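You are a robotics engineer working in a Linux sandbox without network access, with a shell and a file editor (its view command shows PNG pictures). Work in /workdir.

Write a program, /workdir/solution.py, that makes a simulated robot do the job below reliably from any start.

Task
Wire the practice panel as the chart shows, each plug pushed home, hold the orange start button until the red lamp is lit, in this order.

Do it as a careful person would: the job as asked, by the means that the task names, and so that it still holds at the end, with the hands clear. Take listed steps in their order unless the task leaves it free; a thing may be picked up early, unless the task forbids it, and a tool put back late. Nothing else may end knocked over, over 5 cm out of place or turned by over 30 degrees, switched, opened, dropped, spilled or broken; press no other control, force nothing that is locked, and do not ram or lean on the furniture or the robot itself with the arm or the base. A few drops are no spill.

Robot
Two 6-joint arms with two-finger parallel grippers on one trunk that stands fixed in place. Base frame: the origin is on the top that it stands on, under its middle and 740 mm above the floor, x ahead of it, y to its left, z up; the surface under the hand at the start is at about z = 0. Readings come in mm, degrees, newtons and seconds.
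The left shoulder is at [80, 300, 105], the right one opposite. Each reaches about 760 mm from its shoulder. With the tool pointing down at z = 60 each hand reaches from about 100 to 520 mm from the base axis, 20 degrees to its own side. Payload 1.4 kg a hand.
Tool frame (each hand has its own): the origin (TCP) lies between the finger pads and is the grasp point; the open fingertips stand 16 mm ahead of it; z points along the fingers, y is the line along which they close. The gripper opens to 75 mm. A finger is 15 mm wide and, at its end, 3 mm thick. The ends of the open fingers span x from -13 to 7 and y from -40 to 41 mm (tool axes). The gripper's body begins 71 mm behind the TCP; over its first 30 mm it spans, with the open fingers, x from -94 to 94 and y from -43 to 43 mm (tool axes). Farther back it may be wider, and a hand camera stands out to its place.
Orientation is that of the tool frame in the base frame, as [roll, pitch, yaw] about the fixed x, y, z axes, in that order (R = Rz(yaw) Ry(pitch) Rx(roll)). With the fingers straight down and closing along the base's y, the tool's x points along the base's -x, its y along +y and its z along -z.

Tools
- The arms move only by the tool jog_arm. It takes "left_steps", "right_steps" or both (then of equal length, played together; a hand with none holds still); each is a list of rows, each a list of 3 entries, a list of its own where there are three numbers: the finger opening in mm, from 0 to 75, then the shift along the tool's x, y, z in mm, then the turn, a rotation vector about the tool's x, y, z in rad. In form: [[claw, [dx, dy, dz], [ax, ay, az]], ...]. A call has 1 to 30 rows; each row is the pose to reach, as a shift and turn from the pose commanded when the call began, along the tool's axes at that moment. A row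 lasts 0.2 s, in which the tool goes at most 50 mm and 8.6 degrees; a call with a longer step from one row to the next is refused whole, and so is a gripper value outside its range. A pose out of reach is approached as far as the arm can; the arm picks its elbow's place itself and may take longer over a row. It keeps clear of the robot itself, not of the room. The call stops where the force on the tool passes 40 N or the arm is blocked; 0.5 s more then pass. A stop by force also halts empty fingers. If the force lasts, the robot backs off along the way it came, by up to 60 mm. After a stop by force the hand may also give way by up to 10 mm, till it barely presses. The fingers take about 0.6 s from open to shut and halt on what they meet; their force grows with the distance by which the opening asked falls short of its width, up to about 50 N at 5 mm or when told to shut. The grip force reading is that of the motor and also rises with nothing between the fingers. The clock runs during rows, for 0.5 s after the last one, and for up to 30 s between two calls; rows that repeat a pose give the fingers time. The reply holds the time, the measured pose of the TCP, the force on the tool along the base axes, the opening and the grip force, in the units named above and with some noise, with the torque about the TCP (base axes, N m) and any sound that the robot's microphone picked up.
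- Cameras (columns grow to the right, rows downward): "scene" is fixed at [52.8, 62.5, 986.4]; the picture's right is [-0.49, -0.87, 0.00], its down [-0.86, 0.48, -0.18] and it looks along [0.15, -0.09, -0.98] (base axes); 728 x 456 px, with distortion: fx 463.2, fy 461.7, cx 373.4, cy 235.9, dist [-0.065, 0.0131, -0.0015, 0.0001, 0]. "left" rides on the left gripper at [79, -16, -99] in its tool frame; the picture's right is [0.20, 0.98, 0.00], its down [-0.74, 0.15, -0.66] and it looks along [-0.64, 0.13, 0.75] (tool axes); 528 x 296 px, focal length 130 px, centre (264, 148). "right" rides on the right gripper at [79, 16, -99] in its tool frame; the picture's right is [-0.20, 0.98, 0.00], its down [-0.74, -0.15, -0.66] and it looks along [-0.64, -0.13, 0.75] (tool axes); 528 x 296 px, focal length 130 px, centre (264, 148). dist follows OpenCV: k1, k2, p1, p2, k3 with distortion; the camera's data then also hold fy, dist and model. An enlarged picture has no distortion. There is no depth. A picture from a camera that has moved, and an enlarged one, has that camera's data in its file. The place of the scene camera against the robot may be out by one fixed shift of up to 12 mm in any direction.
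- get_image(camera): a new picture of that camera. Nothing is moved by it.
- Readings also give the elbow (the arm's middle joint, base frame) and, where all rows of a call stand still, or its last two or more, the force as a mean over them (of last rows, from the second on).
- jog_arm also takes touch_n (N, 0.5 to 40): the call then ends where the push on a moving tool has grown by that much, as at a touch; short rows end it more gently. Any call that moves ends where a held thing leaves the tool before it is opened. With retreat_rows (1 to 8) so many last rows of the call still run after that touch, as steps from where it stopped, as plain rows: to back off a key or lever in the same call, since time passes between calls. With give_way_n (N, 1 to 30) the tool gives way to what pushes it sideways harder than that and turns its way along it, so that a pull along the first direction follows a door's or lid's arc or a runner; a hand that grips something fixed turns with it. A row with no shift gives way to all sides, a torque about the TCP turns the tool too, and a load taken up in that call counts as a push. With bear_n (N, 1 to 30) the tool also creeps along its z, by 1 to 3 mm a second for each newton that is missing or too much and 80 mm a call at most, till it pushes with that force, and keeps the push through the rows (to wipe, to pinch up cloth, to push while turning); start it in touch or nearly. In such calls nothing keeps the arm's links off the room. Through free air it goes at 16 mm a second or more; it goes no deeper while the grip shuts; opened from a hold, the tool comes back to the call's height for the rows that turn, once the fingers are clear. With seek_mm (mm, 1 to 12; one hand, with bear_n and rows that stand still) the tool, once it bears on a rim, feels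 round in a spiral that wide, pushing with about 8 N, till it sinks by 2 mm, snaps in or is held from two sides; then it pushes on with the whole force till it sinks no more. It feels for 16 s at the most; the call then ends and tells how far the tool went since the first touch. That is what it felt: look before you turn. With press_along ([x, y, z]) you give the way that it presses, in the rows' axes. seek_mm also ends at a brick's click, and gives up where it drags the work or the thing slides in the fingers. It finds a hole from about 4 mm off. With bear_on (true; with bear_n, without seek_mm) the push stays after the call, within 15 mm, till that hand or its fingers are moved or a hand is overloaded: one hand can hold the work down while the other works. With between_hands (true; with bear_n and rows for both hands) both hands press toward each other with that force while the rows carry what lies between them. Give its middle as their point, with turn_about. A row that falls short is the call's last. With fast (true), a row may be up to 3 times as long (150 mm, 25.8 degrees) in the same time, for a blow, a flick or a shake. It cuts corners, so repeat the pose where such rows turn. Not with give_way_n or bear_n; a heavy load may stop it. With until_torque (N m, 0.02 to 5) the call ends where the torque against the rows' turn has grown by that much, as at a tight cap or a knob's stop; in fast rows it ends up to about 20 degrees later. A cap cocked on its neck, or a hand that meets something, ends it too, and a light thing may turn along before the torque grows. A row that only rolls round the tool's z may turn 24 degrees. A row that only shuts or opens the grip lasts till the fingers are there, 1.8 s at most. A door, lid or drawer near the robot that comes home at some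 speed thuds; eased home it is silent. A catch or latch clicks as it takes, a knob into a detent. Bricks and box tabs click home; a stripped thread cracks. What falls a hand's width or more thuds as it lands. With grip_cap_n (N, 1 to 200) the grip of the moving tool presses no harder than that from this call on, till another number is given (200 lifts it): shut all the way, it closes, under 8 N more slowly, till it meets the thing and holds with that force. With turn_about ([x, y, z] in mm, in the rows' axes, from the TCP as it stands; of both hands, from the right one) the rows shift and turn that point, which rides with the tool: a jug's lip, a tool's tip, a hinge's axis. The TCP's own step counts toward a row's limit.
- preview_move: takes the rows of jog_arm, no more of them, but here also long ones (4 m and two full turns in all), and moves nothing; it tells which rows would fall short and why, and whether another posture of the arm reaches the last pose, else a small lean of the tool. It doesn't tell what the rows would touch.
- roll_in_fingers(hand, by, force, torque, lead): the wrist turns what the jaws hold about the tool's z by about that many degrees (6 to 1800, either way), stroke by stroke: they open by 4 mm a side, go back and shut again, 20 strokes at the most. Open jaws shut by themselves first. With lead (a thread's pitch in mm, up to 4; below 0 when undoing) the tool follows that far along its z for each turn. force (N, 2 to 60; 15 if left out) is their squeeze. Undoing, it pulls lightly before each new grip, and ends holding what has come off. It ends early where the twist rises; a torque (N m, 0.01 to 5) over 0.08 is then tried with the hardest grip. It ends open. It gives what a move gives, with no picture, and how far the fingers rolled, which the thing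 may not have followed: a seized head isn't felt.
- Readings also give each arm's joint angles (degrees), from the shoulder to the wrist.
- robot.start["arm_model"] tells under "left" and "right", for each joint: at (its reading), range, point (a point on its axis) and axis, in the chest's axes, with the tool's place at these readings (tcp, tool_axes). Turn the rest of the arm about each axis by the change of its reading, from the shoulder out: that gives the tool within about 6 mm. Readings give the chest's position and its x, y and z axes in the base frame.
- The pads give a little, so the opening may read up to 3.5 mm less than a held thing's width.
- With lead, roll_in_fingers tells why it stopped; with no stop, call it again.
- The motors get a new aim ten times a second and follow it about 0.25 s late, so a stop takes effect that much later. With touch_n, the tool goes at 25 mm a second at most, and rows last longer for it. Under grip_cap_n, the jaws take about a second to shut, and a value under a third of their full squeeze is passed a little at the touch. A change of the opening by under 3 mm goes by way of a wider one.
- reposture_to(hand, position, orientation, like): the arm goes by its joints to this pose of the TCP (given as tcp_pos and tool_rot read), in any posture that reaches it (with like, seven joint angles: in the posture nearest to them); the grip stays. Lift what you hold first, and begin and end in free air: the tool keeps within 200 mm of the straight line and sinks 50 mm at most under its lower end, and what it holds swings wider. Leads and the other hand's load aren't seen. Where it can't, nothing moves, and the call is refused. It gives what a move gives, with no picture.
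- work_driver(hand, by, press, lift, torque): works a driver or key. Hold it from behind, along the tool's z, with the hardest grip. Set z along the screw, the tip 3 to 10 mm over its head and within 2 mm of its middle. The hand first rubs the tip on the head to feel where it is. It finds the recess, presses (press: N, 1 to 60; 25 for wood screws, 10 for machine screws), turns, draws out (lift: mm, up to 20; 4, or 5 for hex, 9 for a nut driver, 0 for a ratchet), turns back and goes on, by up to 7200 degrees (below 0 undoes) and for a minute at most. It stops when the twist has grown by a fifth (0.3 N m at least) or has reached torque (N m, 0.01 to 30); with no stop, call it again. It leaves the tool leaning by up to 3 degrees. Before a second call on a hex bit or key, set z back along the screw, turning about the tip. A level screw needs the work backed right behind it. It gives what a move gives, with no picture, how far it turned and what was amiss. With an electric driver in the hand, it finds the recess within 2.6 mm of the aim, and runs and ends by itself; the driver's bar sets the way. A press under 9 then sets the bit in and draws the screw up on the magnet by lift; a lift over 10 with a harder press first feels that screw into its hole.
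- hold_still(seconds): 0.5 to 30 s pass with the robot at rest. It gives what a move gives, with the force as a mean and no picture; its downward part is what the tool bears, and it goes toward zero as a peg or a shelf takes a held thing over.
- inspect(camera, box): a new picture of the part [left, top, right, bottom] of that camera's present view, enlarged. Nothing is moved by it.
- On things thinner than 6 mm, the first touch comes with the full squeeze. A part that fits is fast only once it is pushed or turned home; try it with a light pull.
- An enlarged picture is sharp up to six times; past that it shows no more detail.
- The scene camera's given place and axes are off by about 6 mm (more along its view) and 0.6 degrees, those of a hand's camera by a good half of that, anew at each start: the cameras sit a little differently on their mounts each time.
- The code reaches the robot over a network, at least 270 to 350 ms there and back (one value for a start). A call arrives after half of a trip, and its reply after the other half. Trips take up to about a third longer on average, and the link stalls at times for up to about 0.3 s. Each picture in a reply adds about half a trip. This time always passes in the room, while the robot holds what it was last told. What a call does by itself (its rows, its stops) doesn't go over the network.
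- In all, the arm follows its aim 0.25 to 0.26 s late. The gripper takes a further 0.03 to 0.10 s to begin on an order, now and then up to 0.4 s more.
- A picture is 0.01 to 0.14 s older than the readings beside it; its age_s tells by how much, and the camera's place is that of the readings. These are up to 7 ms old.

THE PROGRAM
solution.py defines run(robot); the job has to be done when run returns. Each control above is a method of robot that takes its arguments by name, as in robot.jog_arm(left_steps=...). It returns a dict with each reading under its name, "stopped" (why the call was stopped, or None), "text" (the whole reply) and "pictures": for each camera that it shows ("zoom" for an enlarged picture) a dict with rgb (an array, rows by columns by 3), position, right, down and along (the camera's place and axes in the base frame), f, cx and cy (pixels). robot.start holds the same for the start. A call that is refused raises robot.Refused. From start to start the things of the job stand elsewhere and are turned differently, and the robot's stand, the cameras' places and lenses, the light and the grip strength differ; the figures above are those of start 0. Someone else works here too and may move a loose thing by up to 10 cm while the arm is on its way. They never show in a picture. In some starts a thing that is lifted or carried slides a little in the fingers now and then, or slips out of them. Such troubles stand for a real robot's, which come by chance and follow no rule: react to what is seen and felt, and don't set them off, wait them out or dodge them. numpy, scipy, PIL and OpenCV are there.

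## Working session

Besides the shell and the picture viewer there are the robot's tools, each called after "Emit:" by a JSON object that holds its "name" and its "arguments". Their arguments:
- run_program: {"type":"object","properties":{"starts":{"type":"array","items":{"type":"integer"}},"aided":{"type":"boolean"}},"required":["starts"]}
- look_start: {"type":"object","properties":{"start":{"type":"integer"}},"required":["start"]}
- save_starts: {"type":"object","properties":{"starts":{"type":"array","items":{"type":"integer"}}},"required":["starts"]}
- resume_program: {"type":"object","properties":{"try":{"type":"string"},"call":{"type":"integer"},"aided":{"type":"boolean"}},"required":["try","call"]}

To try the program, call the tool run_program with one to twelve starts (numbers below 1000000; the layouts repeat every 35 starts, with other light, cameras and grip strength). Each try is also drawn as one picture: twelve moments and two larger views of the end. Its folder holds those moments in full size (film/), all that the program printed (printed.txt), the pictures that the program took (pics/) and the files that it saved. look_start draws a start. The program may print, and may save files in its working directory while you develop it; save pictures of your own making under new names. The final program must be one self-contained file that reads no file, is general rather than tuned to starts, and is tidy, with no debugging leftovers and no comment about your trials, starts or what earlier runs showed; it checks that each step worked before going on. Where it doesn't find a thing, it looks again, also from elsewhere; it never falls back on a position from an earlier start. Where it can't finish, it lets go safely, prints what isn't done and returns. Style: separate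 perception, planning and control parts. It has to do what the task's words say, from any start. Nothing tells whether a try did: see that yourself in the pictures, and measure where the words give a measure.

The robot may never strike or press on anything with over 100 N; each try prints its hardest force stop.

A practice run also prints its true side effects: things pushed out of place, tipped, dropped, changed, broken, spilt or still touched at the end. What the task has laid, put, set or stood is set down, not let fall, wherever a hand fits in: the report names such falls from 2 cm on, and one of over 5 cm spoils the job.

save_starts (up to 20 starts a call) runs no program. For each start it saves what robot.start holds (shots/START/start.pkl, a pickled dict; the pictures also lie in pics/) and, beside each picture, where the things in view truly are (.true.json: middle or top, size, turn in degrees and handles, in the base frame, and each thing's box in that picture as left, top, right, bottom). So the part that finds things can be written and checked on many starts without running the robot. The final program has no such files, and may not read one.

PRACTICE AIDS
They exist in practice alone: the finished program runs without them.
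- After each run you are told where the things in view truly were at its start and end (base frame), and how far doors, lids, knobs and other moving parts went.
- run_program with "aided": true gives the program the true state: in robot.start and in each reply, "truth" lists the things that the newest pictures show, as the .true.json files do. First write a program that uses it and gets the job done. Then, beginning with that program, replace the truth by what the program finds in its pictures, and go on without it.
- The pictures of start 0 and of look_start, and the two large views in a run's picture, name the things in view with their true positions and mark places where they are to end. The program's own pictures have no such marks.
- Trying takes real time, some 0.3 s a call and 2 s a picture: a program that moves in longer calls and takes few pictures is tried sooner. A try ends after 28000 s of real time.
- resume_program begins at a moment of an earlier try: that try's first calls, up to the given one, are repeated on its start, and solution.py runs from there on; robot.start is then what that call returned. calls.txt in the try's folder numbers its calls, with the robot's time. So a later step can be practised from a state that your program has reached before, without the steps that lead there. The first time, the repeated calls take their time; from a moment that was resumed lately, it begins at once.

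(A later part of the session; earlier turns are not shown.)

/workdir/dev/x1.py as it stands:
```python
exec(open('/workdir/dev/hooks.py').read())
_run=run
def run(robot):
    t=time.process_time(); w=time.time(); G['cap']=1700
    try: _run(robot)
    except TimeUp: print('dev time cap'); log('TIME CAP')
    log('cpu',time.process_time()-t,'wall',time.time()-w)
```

```bash
cd /workdir && cat parts/d_panel.py; cat dev/hooks.py; cat x1.py; cat build.py; cat dev/lg.sh
```

```text
# ======================================================================================================
# Perception: the panel and the chart
# ======================================================================================================


class Board:
    """A flat pattern of spots: their places in its own frame, radii and colours, and its face's normal."""

    def __init__(self, points, radii, colours, normal):
        self.points, self.radii = np.array(points, float), np.array(radii, float)
        self.colours, self.normal = np.array(colours), normal

    def match(self, view, spots, place, camera, slack):
        """Parts and spots that agree in colour, size and place (slack in mm at the board), and a score."""
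        points = apply(place, self.points)
        local = apply(inv(camera), points)
        seen = unit(np.c_[(spots.pixels - view.centre) / view.f, np.ones(len(spots.radii))])
        miss = length(unit(local)[:, None] - seen) * length(local)[:, None]
        slant = np.abs(unit(points - camera[:3, 3]) @ (place[:3, :3] @ self.normal))
        radii = self.radii * view.f / length(local) * np.sqrt((slant + 0.15) / np.maximum(unit(local)[:, 2], 0.1) ** 3)
        ratio = (spots.radii + 0.5) / (radii[:, None] + 0.5)
        miss[(self.colours[:, None] != spots.colours) | (ratio < 0.62) | (ratio > 1.45)] = np.inf
        nearest = miss.argmin(1)
        parts = np.flatnonzero((miss.min(1) < slack) & (miss.argmin(0)[nearest] == np.arange(len(points))))
        return parts, nearest[parts], float(np.sum(1 - 0.6 * miss[parts, nearest[parts]] / slack))

    def fit_camera(self, view, spots, place, camera, doubt):
        """The camera pose that explains the spots best, near the view's own; and its score."""
        change = change_between(view.pose, camera)
        for slack in (15, 9):
            parts, hits, _ = self.match(view, spots, place, nudged(view.pose, change), slack)
            points, noise = apply(place, self.points[parts]), 0.3 + 0.04 * spots.radii[hits, None]

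            def misfit(c):
                return np.r_[((view.project(points, nudged(view.pose, c)) - spots.pixels[hits]) / noise).ravel(), c / doubt]
            change = least_squares(misfit, change, loss='soft_l1', x_scale=doubt, max_nfev=25).x
        camera = nudged(view.pose, change)
        return camera, self.match(view, spots, place, camera, 6)[2]

    def search(self, view, spots, doubt):
        """Where the board stands on the table: its place, the camera pose that goes with it, and a score."""
        options = [(i, view.on_level(spots.pixels[j], self.points[i, 2]) * [1, 1, 0])
                   for i, j in zip(*np.nonzero(self.colours[:, None] == spots.colours)) if self.colours[i] != 'dark']
        places = []
        for n, (i, p) in enumerate(options):
            for k, q in options[:n]:
                a, b = self.points[[i, k]] * [1, 1, 0]
                if length(b - a) > 40 and 0.82 < length(q - p) / length(b - a) < 1.2:
                    places.append(placed(turn(UP, bearing(q - p) - bearing(b - a)), (a + b) / 2, (p + q) / 2))
        places.sort(key=lambda place: -self.match(view, spots, place, view.pose, 15)[2])
        results = [(place, *self.fit_camera(view, spots, place, view.pose, doubt)) for place in places[:4]]
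        return max(results, key=lambda result: result[2], default=(None, None, 0))

    def locate_camera(self, view, spots):
        """The camera's true pose from the board at the origin, and a score."""
        distances = length(self.points - view.eye)
        drawn, seen = unit(self.points - view.eye), view.rays(spots.pixels)
        near = length(drawn[:, None] - seen) < (10 + view.doubt[3]) / distances[:, None] + 2.5 * np.radians(view.doubt[0])
        cameras = [nudged(view.pose, np.r_[np.degrees(np.cross(seen[j], drawn[i])), 0, 0, 0])
                   for i, j in zip(*np.nonzero(near & (self.colours[:, None] == spots.colours)))]
        cameras.sort(key=lambda camera: -self.match(view, spots, IDENTITY, camera, 15)[2])
        results = [self.fit_camera(view, spots, IDENTITY, camera, view.doubt) for camera in cameras[:3]]
        return max(results, key=lambda result: result[1], default=(view.pose, 0))


PANEL = Board([(x, y, (foot + top) / 2) for x, y, _, foot, top, _ in ROUND_PARTS.values()],
              [part[2] for part in ROUND_PARTS.values()], [part[5] for part in ROUND_PARTS.values()], UP)
CHART = Board([on_chart(*part[:2]) for part in ROUND_PARTS.values()],
              [CHART_SCALE * part[2] for part in ROUND_PARTS.values()],
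              [part[5] for part in ROUND_PARTS.values()], CHART_NORMAL)


def round_outline(name, eye):
    """The silhouette of a round part: points, outward directions, and which of them face the eye."""
    x, y, radius, foot, top, _ = ROUND_PARTS[name]
    out = heading(np.arange(28) * 360 / 28)
    near = out[:, :2] @ (eye[:2] - [x, y]) > radius
    return [x, y, 0] + radius * out + np.where(near, foot, top)[:, None] * UP, out, near


def square_outline(middle, half, count):
    out = np.repeat(heading(np.arange(4) * 90.0), count, 0)
    along = np.tile(np.linspace(-0.85, 0.85, count), 4)[:, None] * np.cross(UP, out)
    return middle + (out + along) * np.r_[half, 0], out


def panel_outline(eye):
    """Points on the panel's level edges, and the directions in which they get lighter."""
    pieces = [round_outline(name, eye)[:2] for name in SOCKETS]
    for name in ('FUSE', 'RUN', 'READY'):
        points, out, near = round_outline(name, eye)
        pieces.append((points[near], out[near]))
    pieces.append(square_outline(top_of('SUPPLY'), [15, 15], 6))
    points, out = square_outline(PANEL_TOP * UP, PANEL_HALF, 16)
    return tuple(map(np.concatenate, zip(*pieces, (points, -out))))


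def refine_on_panel(view, camera):
    """Sharpen a camera pose on the panel's edges. Gives the pose and how many edges agree with it."""
    image = np.log(view.rgb.min(2).astype(np.float32) + 20)
    change, agreeing = change_between(view.pose, camera), 0
    for reach in (2.5, 1.0):
        points, out = panel_outline(camera[:3, 3])
        seen = view.shows(view.project(points, camera), 3) & ((points - camera[:3, 3]) @ camera[:3, 2] > 15)
        if seen.sum() < 20:
            return camera, 0
        points, out = points[seen], out[seen]
        pixels = view.project(points, camera)
        normals = unit(view.project(points + 0.05 * np.cross(UP, out), camera) - pixels) @ [[0, -1], [1, 0]]
        normals *= np.sign(((view.project(points + 0.05 * out, camera) - pixels) * normals).sum(1))[:, None]
        scale = view.f / np.median(length(points - camera[:3, 3]))
        edges, heights = find_edges(view, image, pixels, normals, np.ceil(1 + reach * scale))
        points, normals, edges = (a[heights > 0.15] for a in (points, normals, edges))
        if len(points) < 20:
            return camera, 0
        edges = centre_edges(view, edges, normals)

        def misfit(c):
            miss = ((view.project(points, nudged(view.pose, c)) - edges) * normals).sum(1)
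            return np.r_[miss / (0.25 + 0.08 * scale), c / view.doubt]
        result = least_squares(misfit, change, loss='cauchy', x_scale=view.doubt, max_nfev=20)
        change, agreeing = result.x, int((np.abs(result.fun[:-6]) < 2).sum())
        camera = nudged(view.pose, change)
    return camera, agreeing


def find_panel(view):
    """The panel's place in the frame of the view's pose, or None."""
    place, _, score = PANEL.search(view, find_spots(view), view.doubt)
    return place if score >= 9 else None


def locate_on_panel(view):
    """Correct the view's pose by the panel in it. Tells whether enough of the panel was seen."""
    camera, score = PANEL.locate_camera(view, find_spots(view))
    known = bool(view.doubt[0] < 2)
    starts = [camera] * (score >= (2 if known else 5)) + [view.pose] * (known and score < 5)
    camera, agreeing = max((refine_on_panel(view, start) for start in starts), key=lambda r: r[1], default=(None, 0))
    if agreeing >= 50 and (np.abs(change_between(view.pose, camera)) < 4 * view.doubt).all():
        view.pose, view.located = camera, True
    return view.located


def read_chart(view):
    """The chart's place and its wiring {colour: two sockets}; either is None where it was not made out."""
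    place, camera, score = CHART.search(view, find_spots(view), np.repeat([3.0, 15.0], 3))
    if score < 5.5:
        return None, None
    ends = {}
    for name, (x, y) in SOCKETS.items():
        disc, paper = (view.project(apply(place, [on_chart(*xy) for xy in [x, y] + radius * CIRCLE]), camera)
                       for radius in (4.5, 12))
        around = view.sample(paper).astype(float)
        white = np.median(around[np.argsort(around.min(1))[len(CIRCLE) // 2:]], 0)
        readable = view.shows(disc).all() and white.min() > 0.75 * white.max()
        ends.setdefault(colour_name(np.median(view.sample(disc), 0), white) if readable else 'unseen', []).append(name)
    ends.pop('dark', None)
    whole = sorted(ends) == sorted(LEAD_COLOURS) and all(len(pair) == 2 for pair in ends.values())
    sheet = view.pose @ inv(camera) @ place
    middle = apply(sheet, on_chart(0, 0)) * [1, 1, 0]
    return placed(turn(UP, bearing(sheet[:3, 1]) - 90), on_chart(0, 0) * [1, 1, 0], middle), ends if whole else None


def lamp_glow(view):
    """How bright the RUN lamp is against the panel around it, in red, green and blue."""
    lens = top_of('RUN') + np.concatenate([radius * heading(np.arange(12) * 30.0) for radius in (3, 6, 9)])
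    around = top_of('RUN') * [1, 1, 0] + PANEL_TOP * UP + 21 * heading(np.arange(24) * 15.0)
    return np.median(view.sample(view.project(lens)), 0) / np.percentile(view.sample(view.project(around)), 70, axis=0)


def is_lit(glow, unlit):
    """A lit lamp outshines the panel, so that it looks much brighter red, or white."""
    return glow[0] > 1.4 * unlit[0] or (glow[0] > unlit[0] and (glow[1:] > unlit[1:] + 0.35).all())
# dev-only logging hooks
import pickle,time,sys
np.set_printoptions(precision=1,suppress=True,linewidth=200)
G={'n':0,'ws':[]}
class TimeUp(Exception): pass
def log(*a):
    rig=G.get('rig')
    with open('log.txt','a') as f: print('[%d %.0fs]'%(G['n'],rig.readings['time'] if rig else 0),*[('%.1f'%x if isinstance(x,(float,np.floating)) else x) for x in a],file=f)
def setup(job):
    G.update(job=job,rig=job.rig); t=job.rig.start.get('truth')
    if t:
        b=[x for x in t if x['name']=='orange start button']; l=[x for x in t if x['name']=='red run lamp']
        if b and l:
            R=turn(UP,np.float64(l[0]['yaw']+90)); G['W']=inv(pose(R,np.array(b[0]['centre'])*[1,1,0]-R@[48,-25,0]))
def true_poses(c):
    out=[]
    for t in G['rig'].readings.get('truth') or []:
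        if t['name']==c+' plug' and 'W' in G:
            a=np.radians(90-t.get('tilt',90)); d=heading(t['yaw']-90.)*np.cos(a)-np.sin(a)*UP; out.append(G['W']@frame(d,UP if a<1.4 else [0,1,0],np.array(t['centre'])+8*d))
    return out
def brief(p): return np.r_[apply(p,[0,0,-8.]),bearing(p[:3,2]),np.degrees(np.arcsin(-p[2,2]))].round().astype(int).tolist()
def true_plugs(c): return [brief(p) for p in true_poses(c)]
def record(kind,view,w,colour=None):
    room=G['job'].room
    d=dict(kind=kind,n=G['n'],f=view.f,centre=view.centre,pose=view.pose.copy(),doubt=view.doubt,seated=dict(room.seated),chart=room.chart,true={c:true_poses(c) for c in LEAD_COLOURS},colour=colour)
    if w is not None: d.update(arm=w.arm.name,q=w.arm.q,seat=w.arm.model.seat,held=w.held,tool=w.arm.tool,colour=w.colour,gap=w.arm.gap)
    d['rgb']=cv2.imencode('.jpg',view.rgb,[cv2.IMWRITE_JPEG_QUALITY,97,cv2.IMWRITE_JPEG_SAMPLING_FACTOR,cv2.IMWRITE_JPEG_SAMPLING_FACTOR_444])[1]
    with open('views.pkl','ab') as f: pickle.dump(d,f)
def snapshot():
    job=G['job']; d={k:v for k,v in job.__dict__.items() if k not in('rig','workers','failed_steps')}
    d['workers']=[({k:v for k,v in w.__dict__.items() if k not in('room','arm','planner','partner')},dict(w.arm.model.__dict__,kinematics=None),w.arm.lead,w.arm.opening) for w in job.workers]
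    d['room']=dict(job.room.__dict__); d['scene']=job.scene.pose; d['W']=G.get('W')
    with open('states.pkl','ab') as f: pickle.dump((G['n'],d),f)
_call=Rig.call
def call(self,control,**a):
    if self.readings['time']>G.get('cap',1e9): raise TimeUp()
    G['rig']=self; r=_call(self,control,**a); G['n']+=1
    extra=[l.replace('the commanded pose','cp')[:90+60*(control=='preview_move')] for l in r['text'].split('\n') if not l.startswith(('left_','right_','time','chest','stops so far')) and 'joints allow' not in l and control not in('inspect','get_image','hold_still') and 'every row' not in l]
    if extra: log('  !',extra)
    return r
Rig.call=call
def worker_of(arm): return [w for w in G['job'].workers if w.arm is arm][0]
_look=Arm.look
def look(self,points=None):
    v=_look(self,points); f=sys._getframe(1); kind=f.f_code.co_name
    if kind!='sight': record(kind,v,worker_of(self))
    return v
Arm.look=look
_sight=Worker.sight
def sight(self,points):
    v=_sight(self,points); f=sys._getframe(1)
    while f.f_code.co_name.startswith('<'): f=f.f_back
    kind=f.f_code.co_name+('_side' if self.watching else '')
    record(kind,v,self)
    if not v.located: log('  no panel',kind)
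    return v
Worker.sight=sight
_look2=Arm.look_at_hand
def look_at_hand(self,points):
    v=_look2(self,points); record(sys._getframe(1).f_code.co_name,v,worker_of(self)); return v
Arm.look_at_hand=look_at_hand
def wrap(cls,name,after=None,before=None):
    f=getattr(cls,name)
    def g(self,*a,**k):
        if before: before(self,*a,**k)
        r=f(self,*a,**k)
        if after: after(self,r,*a,**k)
        return r
    g.__name__=name; setattr(cls,name,g)
def held_text(h): return 'ang %.1f back %.1f sunk %.1f'%(grip_angle(h),*grip_place(h))
_learn=ArmModel.learn
def learn(self,q,camera):
    d=change_between(self.tool(q),camera@inv(self.seat)); _learn(self,q,camera)
    if np.abs(d[3:]).max()>4 and len(self.sightings)>3: log('  learn',d)
ArmModel.learn=learn
wrap(Job,'__init__',lambda s,r,*a:setup(s))
wrap(Job,'survey',lambda s,r:[log('CAL',w.arm.name,len(w.arm.model.sightings),w.arm.model.errors,np.array(w.seats).tolist() if len(w.seats)!=2 else w.seats[0]) for w in s.workers])
wrap(Job,'look_down',lambda s,r,*a:record('scene',r,None))
wrap(Job,'heed_sounds',before=lambda s:snapshot())
wrap(Job,'choose_step',lambda s,r,c,plugs,o:log('STEP',c,[brief(p) for p in plugs],'true',true_plugs(c),'->',r and (r.worker.arm.name,r.plugger.arm.name,r.socket,brief(r.plug)[:2],'cost %.1f grasp %.1f open %.0f angle %.0f'%(r.cost,r.grasp.cost,r.grasp.opening,grip_angle(inv(r.grasp.tool)@r.plug)))))
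wrap(Job,'search_by_hand',before=lambda s,c:log('HANDSEARCH',c))
wrap(Job,'study_chart',before=lambda s:log('STUDY CHART'))
wrap(Job,'check_socket',before=lambda s,c:log('CHECK',c))
wrap(Worker,'look_over',lambda s,r,*a:log('LOOKED OVER',s.arm.name,'unseen',r))
wrap(Worker,'examine',lambda s,r,*a:log('  examined',a,r,true_plugs(s.colour)))
wrap(Worker,'watch',lambda s,r,*a:log('  watch',s.watching,'eye',s.arm.camera[:3,3]-top_of(a[0]),'side %.2f'%abs(unit(s.arm.camera[:3,3]-top_of(a[0]))@s.partner.arm.tool[:3,1]),'holder az %.0f'%bearing(s.partner.arm.camera[:3,3]-top_of(a[0]))))
wrap(Worker,'grip',lambda s,r,*a:log('  grip',held_text(s.held),'at',s.arm.tool[:3,3]))
wrap(Worker,'reseat',lambda s,r,*a:log('RESEATED',a,r,true_plugs(s.colour)))
_fs=find_standing_plug
def find_standing_plug(*a):
    r=_fs(*a); log('  rise',r); return r
_fh=find_held_plug
def find_held_plug(views,*a):
    r=_fh(views,*a); G['nv']=len(views); return r
wrap(Worker,'lay_down',lambda s,r,*a:log('LAID',s.arm.tool[:3,3],true_plugs(s.colour)))
wrap(Worker,'sight_lying',lambda s,r,*a:log('  lying',brief(r[0]),'others',len(r[1]),'true',true_plugs(s.colour)))
def after_held(s,r,*a):
    G['held']='None' if r is None else held_text(r.pose)+' y%.1f b%.2f p%.2f v%d'%(r.pose[1,3],r.body,r.pin,G['nv'])
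    if not a: log('  held',G['held'],'gap',s.arm.gap)
wrap(Worker,'sight_held',after_held)
def after_socket(s,r,*a):
    est=s.arm.tool@s.held; c=apply(est,[0,0,-8.]); t=min(true_poses(s.colour),key=lambda p:length(p[:3,3]-c),default=None); tx=''
    if t is not None:
        ray=unit(c-s.arm.camera[:3,3]); tx='| err %s truelean %.0f'%(c-apply(t,[0,0,-8.]),angle_between(t[:3,2],-UP))
    log('  socket off',r,'lean',angle_between(est[:3,2],-UP),G['held'],tx)
wrap(Worker,'sight_socket',after_socket)
wrap(Worker,'pivot',lambda s,r,*a:log('pivoted',s.arm.tool[:3,3],true_plugs(s.colour)))
wrap(Worker,'insert',lambda s,r,*a:log('INSERTED',a[0],r,true_plugs(s.colour)))
wrap(Worker,'plug_in',lambda s,r,*a:r or log('PLUG_IN FAILED'))
wrap(Worker,'push_home',lambda s,r,*a:r or log('PUSH FAILED'))
_lit=is_lit
def is_lit(a,b):
    r=_lit(a,b); log('LAMP',np.round(a,2).tolist(),np.round(b,2).tolist(),r); return r
_move=Arm.move
def move(self,waypoints,pace=1.0,pressing=False,**o):
    r=_move(self,waypoints,pace,pressing,**o)
    if pressing: log('  press: lead',self.tool[:3,3]-self.model.tool(self.unloaded)[:3,3],'at',self.tool[:3,3],'F',np.array(self.rig.readings[self.name+'_contact_force']),'T',np.round(self.rig.readings[self.name+'_torque'],2).tolist())
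    return r
Arm.move=move
_init=Setback.__init__
def sinit(self,*a): _init(self,*a); log('  (raise)',*a)
Setback.__init__=sinit
import glob,sys
def text(upto='z'):
    return '\n\n'.join(open(f).read().rstrip('\n')+'\n' for f in sorted(glob.glob('/workdir/parts/*.py')) if f.split('/')[-1][0]<=upto)
if __name__=='__main__':
    t=text(); open('/workdir/dev/lib.py','w').write(t)
    if len(sys.argv)>1:
        if sys.argv[1]=='final': open('/workdir/solution.py','w').write(t)
        else: open('/workdir/solution.py','w').write(t+'\n\n'+open('/workdir/dev/'+sys.argv[1]).read())
#!/bin/bash
# lg.sh RUN [from to] : compact log
f=/workdir/runs/$1/log.txt
if [ -z "$2" ]; then grep -v -E "press:|socket off|  lying|  grip|  held|no panel pivot|snap|pivoted|CAL|  rise|watch True" $f | sed 's/ true \[\[.*->/ ->/; s/ True \[\[.*//' | awk '{k=($3=="!")?"!":$0; if(k=="!"&&p=="!"){c++} else {if(c)print "     (+"c" more !)"; c=0; print}; p=k}' | cut -c1-170
else awk -v a=$2 -v b=$3 '{n=substr($1,2)+0} n>=a&&n<=b' $f | awk '{k=($3=="!")?"!":$0; if(k=="!"&&p=="!"){c++} else {if(c)print "     (+"c" more !)"; c=0; print}; p=k}' | cut -c1-190; ficat: x1.py: No such file or directory
```

```bash
cd /workdir && cat dev/x1.py; ls dev; cat dev/u2.py; cat dev/show.py; cat dev/ed.py
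```

```text
exec(open('/workdir/dev/hooks.py').read())
_run=run
def run(robot):
    t=time.process_time(); w=time.time(); G['cap']=1700
    try: _run(robot)
    except TimeUp: print('dev time cap'); log('TIME CAP')
    log('cpu',time.process_time()-t,'wall',time.time()-w)
__pycache__
ba.py
cal2.pkl
cams.pkl
chart.py
e1.py
e2.py
ed.py
err.py
fr.py
hooks.py
lay.py
lay2.py
lg.sh
lib.py
loops.py
m0.txt
m1.txt
mock.py
mont.py
rect.png
rect.py
rect6.png
sheet.py
sheet0.png
sheet1.png
sheet2.png
sheet3.png
sheet4.png
sheet5.png
show.py
shp.py
st.py
t1.py
t10.py
t11.py
t12.py
t13.py
t14.py
t15.py
t16.py
t17.py
t18.py
t19.py
t2.py
t20.py
t21.py
t22.py
t23.py
t3.py
t4.py
t5.py
t6.py
t7.py
t8.py
t9.py
tab.py
tk.py
u2.py
util.py
v.png
v1.png
v2.png
x1.py
x2.py
x3.py
import sys,time,json,pickle,glob,os
from lib import *
from util import load,truth,loadpic
np.set_printoptions(precision=1,suppress=True,linewidth=200)
def true_panel(s):
    t=truth(s%35)
    b=np.array([x for x in t if x['name']=='orange start button'][0]['centre']); l=[x for x in t if x['name']=='red run lamp'][0]
    R=turn(UP,np.float64(l['yaw']+90)); return pose(R,b*[1,1,0]-R@[48,-25,0])
def true_plugs(s,c,things=None):
    W=inv(true_panel(s)); out=[]
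    for t in (things or truth(s)):
        if t['name']==c+' plug':
            d=heading(t['yaw']-90.); out.append(W@frame(d,UP,np.array(t['centre'])+8*d))
    return out
def draw(view,plug,im,k=1,col=(255,0,255)):
    pts,nr,names=plug_outline(view,plug)
    for p in view.project(apply(plug,pts)): cv2.circle(im,tuple(np.round((p+0.5)*k-0.5).astype(int).tolist()),0 if k==1 else 1,col,-1)
def loadall(path):
    out=[]
    with open(path,'rb') as f:
        while True:
            try: out.append(pickle.load(f))
            except EOFError: return out
def rundir(p): return sorted(glob.glob('/workdir/runs/%s*'%p))[-1]
def views(p): return loadall(rundir(p)+'/views.pkl')
def mkview(d):
    v=View(dict(rgb=cv2.imdecode(d['rgb'],1),f=d['f'],cx=d['centre'][0]+.5,cy=d['centre'][1]+.5),d['pose'].copy(),(1,1)); v.doubt=d['doubt'].copy(); return v
def sheet(ims,cols,labels=None,flip=True,W=None,name='v.png'):
    W=W or min(528,1500//cols); H=W*296//528; out=[]
    for i,im in enumerate(ims):
        if flip and im.shape[1]<600: im=im[::-1,::-1]
        s=min(W/im.shape[1],H/im.shape[0]); im=cv2.resize(im,None,fx=s,fy=s,interpolation=cv2.INTER_AREA if s<1 else cv2.INTER_CUBIC)
        o=np.zeros((H,W,3),np.uint8); o[:min(H,im.shape[0]),:min(W,im.shape[1])]=im[:H,:W]
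        if labels: cv2.putText(o,str(labels[i]),(3,14),0,0.45,(255,0,255),1)
        out.append(o)
    while len(out)%cols: out.append(out[0]*0)
    cv2.imwrite('/workdir/dev/'+name,np.vstack([np.hstack(out[i:i+cols]) for i in range(0,len(out),cols)])[:,:,::-1])
class Dummy:
    class Refused(Exception): pass
def set_q(arm,q):
    T=arm.kinematics.forward(np.asarray(q,float)); r=arm.rig.readings
    r[arm.name+'_tcp_pos']=T[:3,3]; r[arm.name+'_tool_rot']=Rotation.from_matrix(T[:3,:3]).as_euler('xyz',degrees=True)
def fill_job(job,d,start):
    job.rig.start=start
    job.__dict__.update({k:v for k,v in d.items() if k not in('workers','room','scene','W')})
    job.room=Room(**{k:v for k,v in d['room'].items()}); job.scene=View(start['pictures']['scene'],d['scene'],SCENE_DOUBT)
    left,right=(Arm(job.rig,n,IDENTITY) for n in SIDES)
    job.workers=[Worker(job.room,left,right),Worker(job.room,right,left)]
    for w,p,(wd,md,lead,op) in zip(job.workers,job.workers[::-1],d['workers']):
        w.partner=p; w.__dict__.update(wd); w.arm.model.__dict__.update({k:v for k,v in md.items() if k!='kinematics'}); w.arm.lead,w.arm.opening=lead,op
def restore(run,n):
    """job as at the last snapshot before call n, arms at their last viewed q"""
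    s=int(rundir(run).split('start')[1])%35
    robot=Dummy(); robot.start=pickle.load(open(f'/workdir/shots/{s}/start.pkl','rb'))
    n0,d=[x for x in loadall(rundir(run)+'/states.pkl') if x[0]<=n][-1]
    job=Job(robot); fill_job(job,d,robot.start)
    for w in job.workers: set_q(w.arm,w.arm.model.solve(w.planner.rests()[0].tool)[0])
    for v in views(run):
        if n0<v['n']<=n and 'arm' in v:
            w=job.workers[v['arm']=='right']; set_q(w.arm,v['q']); w.held=v['held']; w.colour=v['colour']
    return job
from u2 import *
V=views(sys.argv[1]); cols=int(sys.argv[2]); a=sys.argv[3]
if ',' in a: w=[int(x) for x in a.split(',') if x]; V=[d for d in V if d['n'] in w]
elif a.isdigit(): V=[d for d in V if int(a)<=d['n']<=int(sys.argv[4])]
else: V=[d for d in V if d['kind']==a][:24]
sheet([mkview(d).rgb for d in V],cols,['%d %s'%(d['n'],d['kind']) for d in V])
class Ed:
    def __init__(s,p): s.path='/workdir/'+p; s.s=open(s.path).read()
    def sub(s,old,new):
        assert s.s.count(old)==1,(s.s.count(old),old); s.s=s.s.replace(old,new); s.save(); return s
    def between(s,a,b,new):
        assert s.s.count(a)==1,(s.s.count(a),a)
        i=s.s.index(a); j=s.s.index(b,i); s.s=s.s[:i]+new+s.s[j:]; s.save(); return s
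    def save(s): open(s.path,'w').write(s.s)
```

```bash
cd /workdir && dev/lg.sh 026_start9 | head -120; ls runs | tail -30; du -sh runs; df -h /workdir | tail -1
```

```text
[32 69s] STEP green [[-35, -242, 6, 163, 0], [-21, -196, 6, 163, 0]] -> ('right', 'right', 'RUN X1', [-21, -196], 'cost 19.0 grasp 2.6 open 27 angle 66')
[80 159s] INSERTED RUN X1
[84 172s] STEP green [[23, -203, 6, -178, -1]] -> ('right', 'right', 'START 14', [23, -203], 'cost 24.4 grasp 3.4 open 27 angle 75')
[134 264s] INSERTED START 14
[138 276s] STEP blue [[-53, -205, 6, -161, 0], [-20, -246, 6, -156, 0]] -> ('right', 'right', 'RUN X2', [-20, -246], 'cost 21.7 grasp 3.0 open 27 angle 74')
[189 369s] INSERTED RUN X2
[193 381s] STEP yellow [[-72, 262, 6, -171, -1], [-67, 214, 6, -170, 1]] -> ('left', 'left', 'FUSE 2', [-67, 214], 'cost 21.1 grasp 2.4 open 27 angle 65')
[237 465s] INSERTED FUSE 2
[241 476s] STEP yellow [[-85, 280, 6, 153, 0]] -> ('left', 'left', 'START 13', [-85, 280], 'cost 38.5 grasp 2.5 open 27 angle 66')
[293 579s] INSERTED START 13 False [[-8, -25, 66, 47, 89], [-48, 76, 63, 170, 90]]
[295 592s] CHECK START 13
[299 602s]   examined ('START 13',) 2.4 [[-8, -25, 66, 47, 89], [-48, 76, 63, 170, 90]]
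[321 646s] PUSH FAILED
[325 652s] RESEATED ('START 13', np.float64(2.417428576521587)) False [[-8, -25, 66, 46, 90], [-48, 76, 63, 170, 90]]
[325 652s]   (raise) the yellow plug is not home in socket START 13
[327 666s] CHECK START 13
[331 676s]   examined ('START 13',) 2.5 [[-8, -25, 66, 46, 90], [-48, 76, 63, 170, 90]]
[350 714s] PUSH FAILED
[354 720s] RESEATED ('START 13', np.float64(2.508663218796066)) False [[-8, -25, 66, 46, 89], [-48, 76, 63, 170, 90]]
[354 720s]   (raise) the yellow plug is not home in socket START 13
[356 734s] CHECK START 13
[360 744s]   examined ('START 13',) 2.1 [[-8, -25, 66, 46, 89], [-48, 76, 63, 170, 90]]
[380 784s] PUSH FAILED
[384 790s] RESEATED ('START 13', np.float64(2.119028493016028)) False [[-8, -25, 66, 47, 89], [-48, 76, 63, 170, 90]]
[384 790s]   (raise) the yellow plug is not home in socket START 13
[388 804s] STEP red [[28, 229, 6, 132, 0], [51, 240, 5, 89, 2]] -> ('left', 'left', '+24 V', [28, 229], 'cost 23.9 grasp 8.5 open 27 angle 87')
[439 896s] INSERTED +24 V
[443 908s] STEP red [[49, 240, 5, 114, 1]] -> ('left', 'left', 'FUSE 1', [49, 240], 'cost 25.3 grasp 4.5 open 27 angle 89')
[487 997s] INSERTED FUSE 1
[491 1009s] STEP blue [] -> None
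[491 1009s] HANDSEARCH blue
[499 1034s] STEP blue [[90, -164, 7, -92, -1]] -> ('left', 'left', '0 V', [90, -164], 'cost 63.2 grasp 29.6 open 19 angle -68')
[502 1046s]   (raise) the left arm fell short on its way
[506 1054s] STEP blue [] -> None
[506 1054s] HANDSEARCH blue
[514 1083s] STEP blue [[90, -167, 5, -91, 1]] -> ('left', 'left', '0 V', [90, -167], 'cost 69.0 grasp 27.1 open 19 angle -91')
[516 1092s]   (raise) the left arm fell short on its way
[519 1098s] STEP blue [] -> None
[519 1098s] HANDSEARCH blue
[527 1127s] STEP blue [[90, -167, 6, -90, -2]] -> ('right', 'left', '0 V', [90, -167], 'cost 70.5 grasp 24.6 open 19 angle 121')
[546 1174s] LAID [-206.6    1.4   82.3] [[-134, -28, 6, 147, 0], [-52, -75, 63, -100, 90]]
[550 1183s] STEP blue [[-133, -28, 6, -33, 0]] -> ('left', 'left', '0 V', [-133, -28], 'cost 23.6 grasp 4.5 open 27 angle 64')
[605 1287s] INSERTED 0 V
[607 1298s] CHECK START 13
[611 1308s]   examined ('START 13',) 2.7 [[-8, -25, 66, 56, 90], [-48, 76, 63, 169, 90]]
[622 1329s]   no panel sight_socket
[628 1342s]   ! ['stopped in row 8 (left hand): the force on the tool passed its limit at 409 N (the reading']
[631 1344s]   (raise) the yellow plug is not in the fingers
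[638 1364s]   ! ['stopped in row 14 (left hand): the force on the tool passed its limit at 47 N (the reading']
[638 1364s]   (raise) the left arm met something on its way
[640 1368s]   ! ['stopped in row 6 (left hand): the force on the tool passed its limit at 50 N (the readings']
[640 1368s]   (raise) the left arm met something on its way
[642 1372s]   ! ['stopped in row 4 (left hand): the force on the tool passed its limit at 54 N (the readings']
[642 1372s]   (raise) the left arm met something on its way
[644 1378s]   ! ['heard: pop']
     (+1 more !)
[645 1381s]   (raise) the left arm met something on its way
[646 1383s]   (raise) the left arm cannot draw back
[646 1383s] CHECK +24 V
[649 1390s]   examined ('+24 V',) -0.9 [[12, 76, 63, 66, 90], [12, 122, 63, 3, 90]]
[650 1393s] CHECK 0 V
[654 1402s]   examined ('0 V',) 1.0 [[-48, 122, 64, 0, 90], [-34, 89, 58, 1, 0]]
[655 1407s] CHECK FUSE 1
[657 1409s]   examined ('FUSE 1',) -0.4 [[12, 76, 63, 66, 90], [12, 122, 63, 3, 90]]
[658 1412s] CHECK FUSE 2
[660 1415s]   examined ('FUSE 2',) -0.5 [[-8, -25, 63, 33, 89], [-48, 76, 63, 169, 90]]
[661 1418s] CHECK RUN X1
[665 1429s]   examined ('RUN X1',) 0.6 [[-8, -75, 63, -130, 90], [-52, -25, 63, -166, 90]]
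[667 1438s] CHECK RUN X2
[676 1464s]   examined ('RUN X2',) None [[-48, 122, 64, 0, 90], [1, 136, 61, -72, 26]]
[677 1471s] CHECK START 14
[681 1482s]   examined ('START 14',) 0.8 [[-8, -75, 63, -130, 90], [-52, -25, 63, -166, 90]]
[684 1489s] STEP blue [] -> None
[684 1489s] HANDSEARCH blue
[686 1497s]   (raise) the left arm fell short on its way
[688 1504s]   (raise) the left arm fell short on its way
[689 1511s]   ! ['left hand out of reach, approached as far as the arm can: row 28 (row 28: the arm would me']
     (+1 more !)
[690 1512s]   (raise) the left arm fell short on its way
[706 1567s] STEP blue [[-83, 175, 5, 64, 0], [-59, 103, 61, 159, 2]] -> ('left', 'left', 'RUN X2', [-83, 175], 'cost 38.1 grasp 14.8 open 19 angle 90')
[707 1573s]   ! ['left hand out of reach, approached as far as the arm can: row 21 (row 21: the arm would me']
[713 1584s]   (raise) no blue plug lies under the left hand
[714 1591s] CHECK START 13
[716 1594s]   examined ('START 13',) -0.6 [[-8, -25, 63, 33, 89], [-48, 76, 63, 169, 90]]
[719 1599s] STEP blue [[-25, 148, 58, 158, 0]] -> ('left', 'left', 'RUN X2', [-25, 148], 'cost 35.3 grasp 12.2 open 27 angle 98')
[732 1624s]   (raise) the blue plug is not in the fingers
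[737 1631s] STEP blue [] -> None
[737 1631s] HANDSEARCH blue
[744 1655s] STEP blue [[-50, 166, 7, 172, 2]] -> ('left', 'left', 'RUN X2', [-50, 166], 'cost 39.4 grasp 13.9 open 19 angle 88')
[756 1678s]   (raise) the blue plug does not lie still
[759 1683s] STEP blue [] -> None
[759 1683s] HANDSEARCH blue
[764 1701s] TIME CAP
[764 1701s] cpu 163.9 wall 3122.1
019_start8
019_start9
020_start8
021_start8
022_start8
023_start11
023_start15
023_start34
023_start8
024_start0
024_start11
024_start15
024_start2
024_start23
024_start30
024_start34
024_start8
025_start8
026_start1
026_start10
026_start12
026_start13
026_start22
026_start23
026_start3
026_start4
026_start5
026_start6
026_start7
026_start9
2.6G	runs
/dev/vda        252G  4.1G   78G   5% /
```

```bash
cd /workdir && dev/lg.sh 026_start9 262 300; dev/lg.sh 026_start9 607 646; cd dev && python build.py 2>/dev/null; cd .. && python build.py && cd dev && python show.py 026_start9 3 270 293
```

```text
[265 526s]   held ang 27.1 back 18.9 sunk 2.9 y0.0 b0.73 p0.75 v1 gap 11.4
[265 526s] pivoted [-17.3 156.2 124. ] [[-15, 166, 102, -140, 86], [-48, 76, 63, 170, 90]]
[269 543s]   watch True eye [-223.6 -153.9  118.1] side 0.76 holder az 98
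[271 543s]   socket off [ 0.5  4.3 25.2] lean 7.0 ang 32.6 back 19.9 sunk 6.6 y0.1 b0.50 p0.41 v2 | err [-0.5  0.1  0.5] truelean 7
[276 551s]   socket off [-0.7 -1.3  5.6] lean 0.4 ang 33.2 back 20.0 sunk 6.8 y0.0 b0.56 p0.81 v2 | err [-0.6 -0.5  0.1] truelean 1
[281 556s]   socket off [-0.4  0.3  2.8] lean 1.0 ang 33.8 back 20.0 sunk 7.2 y0.1 b0.59 p0.86 v2 | err [-0.4 -0.1  0.3] truelean 1
[282 561s]   press: lead [ 3.7 -5.6  8.7] at [ -7.6 -11.6  94. ] F [-1.1 -0.5  3.7] T [-0.04, 0.07, -0.01]
[284 561s]   socket off [ 0.2 -0.1 -6.1] lean 0.5 ang 33.2 back 20.0 sunk 7.0 y0.3 b0.54 p0.33 v2 | err [ 0.4 -0.3  0.4] truelean 1
[285 566s]   press: lead [ 20.1 -25.8  30.6] at [ -8.4 -10.3  84.8] F [-0.1 -1.5 14. ] T [-0.12, 0.02, 0.06]
[286 569s]   ! ['heard: snap']
[286 569s]   press: lead [ 31.8 -42.2  40.1] at [-11.8  -8.3  78.9] F [ 0.  -0.4 21. ] T [-0.23, 0.02, 0.05]
[287 572s]   press: lead [-0.2 -0.3  0.2] at [ -8.5 -12.1  86.6] F [-2.   0.3  1.4] T [-0.03, -0.04, 0.03]
[289 572s]   socket off [  0.2  -0.9 -15.1] lean 0.4 ang 33.2 back 20.7 sunk 7.6 y0.3 b0.58 p0.10 v1 | err [ 0.1 -0.7 -0.6] truelean 1
[293 579s]   rise 3.0
[293 579s]   rise 3.5
[293 579s] INSERTED START 13 False [[-8, -25, 66, 47, 89], [-48, 76, 63, 170, 90]]
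[295 592s] CHECK START 13
[297 597s]   rise 2.4
[299 602s]   rise 2.4
[299 602s]   examined ('START 13',) 2.4 [[-8, -25, 66, 47, 89], [-48, 76, 63, 170, 90]]
[607 1298s] CHECK START 13
[609 1302s]   rise 2.7
[611 1308s]   rise 2.6
[611 1308s]   examined ('START 13',) 2.7 [[-8, -25, 66, 56, 90], [-48, 76, 63, 169, 90]]
[614 1318s]   watch True eye [ 105.9 -247.5  124.8] side 0.73 holder az 68
[621 1329s]   grip ang 30.7 back 23.0 sunk 0.0 at [ -4.3 -22.2  89.7]
[622 1329s]   no panel sight_socket
[624 1329s]   socket off [  0.8  -2.7 -14.2] lean 3.3 ang 27.7 back 23.6 sunk -4.4 y-0.0 b0.77 p0.10 v1 | err [ 0.5 -1.4  1.2] truelean 2
[625 1334s]   press: lead [  4.  -14.2  22.3] at [ -7.4 -25.   86.6] F [ 0.8  1.7 17.9] T [-0.06, 0.0, -0.03]
[626 1337s]   press: lead [ 10.4 -25.7  33.8] at [ -9.4 -23.5  84.4] F [-0.8  1.4 22.3] T [-0.15, -0.05, 0.0]
[627 1339s]   press: lead [  9.2 -21.9  30.4] at [ -8.4 -25.1  84.8] F [-0.9  2.4 21.1] T [-0.18, -0.08, -0.03]
[628 1342s]   ! ['stopped in row 8 (left hand): the force on the tool passed its limit at 409 N (the reading']
[628 1342s]   press: lead [0. 0. 0.] at [ -7.7 -38.2  96.2] F [-2.5  0.7 -0.5] T [-0.13, -0.11, 0.01]
[629 1344s]   press: lead [  0.8 -11.    9.4] at [ -8.5 -33.3  92.4] F [-2.8 -1.1  6.1] T [-0.01, -0.08, -0.01]
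[631 1344s]   (raise) the yellow plug is not in the fingers
[635 1350s]   rise -1.0
[635 1350s]   rise 0.9
[638 1364s]   ! ['stopped in row 14 (left hand): the force on the tool passed its limit at 47 N (the reading']
[638 1364s]   (raise) the left arm met something on its way
[640 1368s]   ! ['stopped in row 6 (left hand): the force on the tool passed its limit at 50 N (the readings']
[640 1368s]   (raise) the left arm met something on its way
[642 1372s]   ! ['stopped in row 4 (left hand): the force on the tool passed its limit at 54 N (the readings']
[642 1372s]   (raise) the left arm met something on its way
[644 1378s]   ! ['heard: pop']
     (+1 more !)
[645 1381s]   (raise) the left arm met something on its way
[646 1383s]   (raise) the left arm cannot draw back
[646 1383s] CHECK +24 V
```

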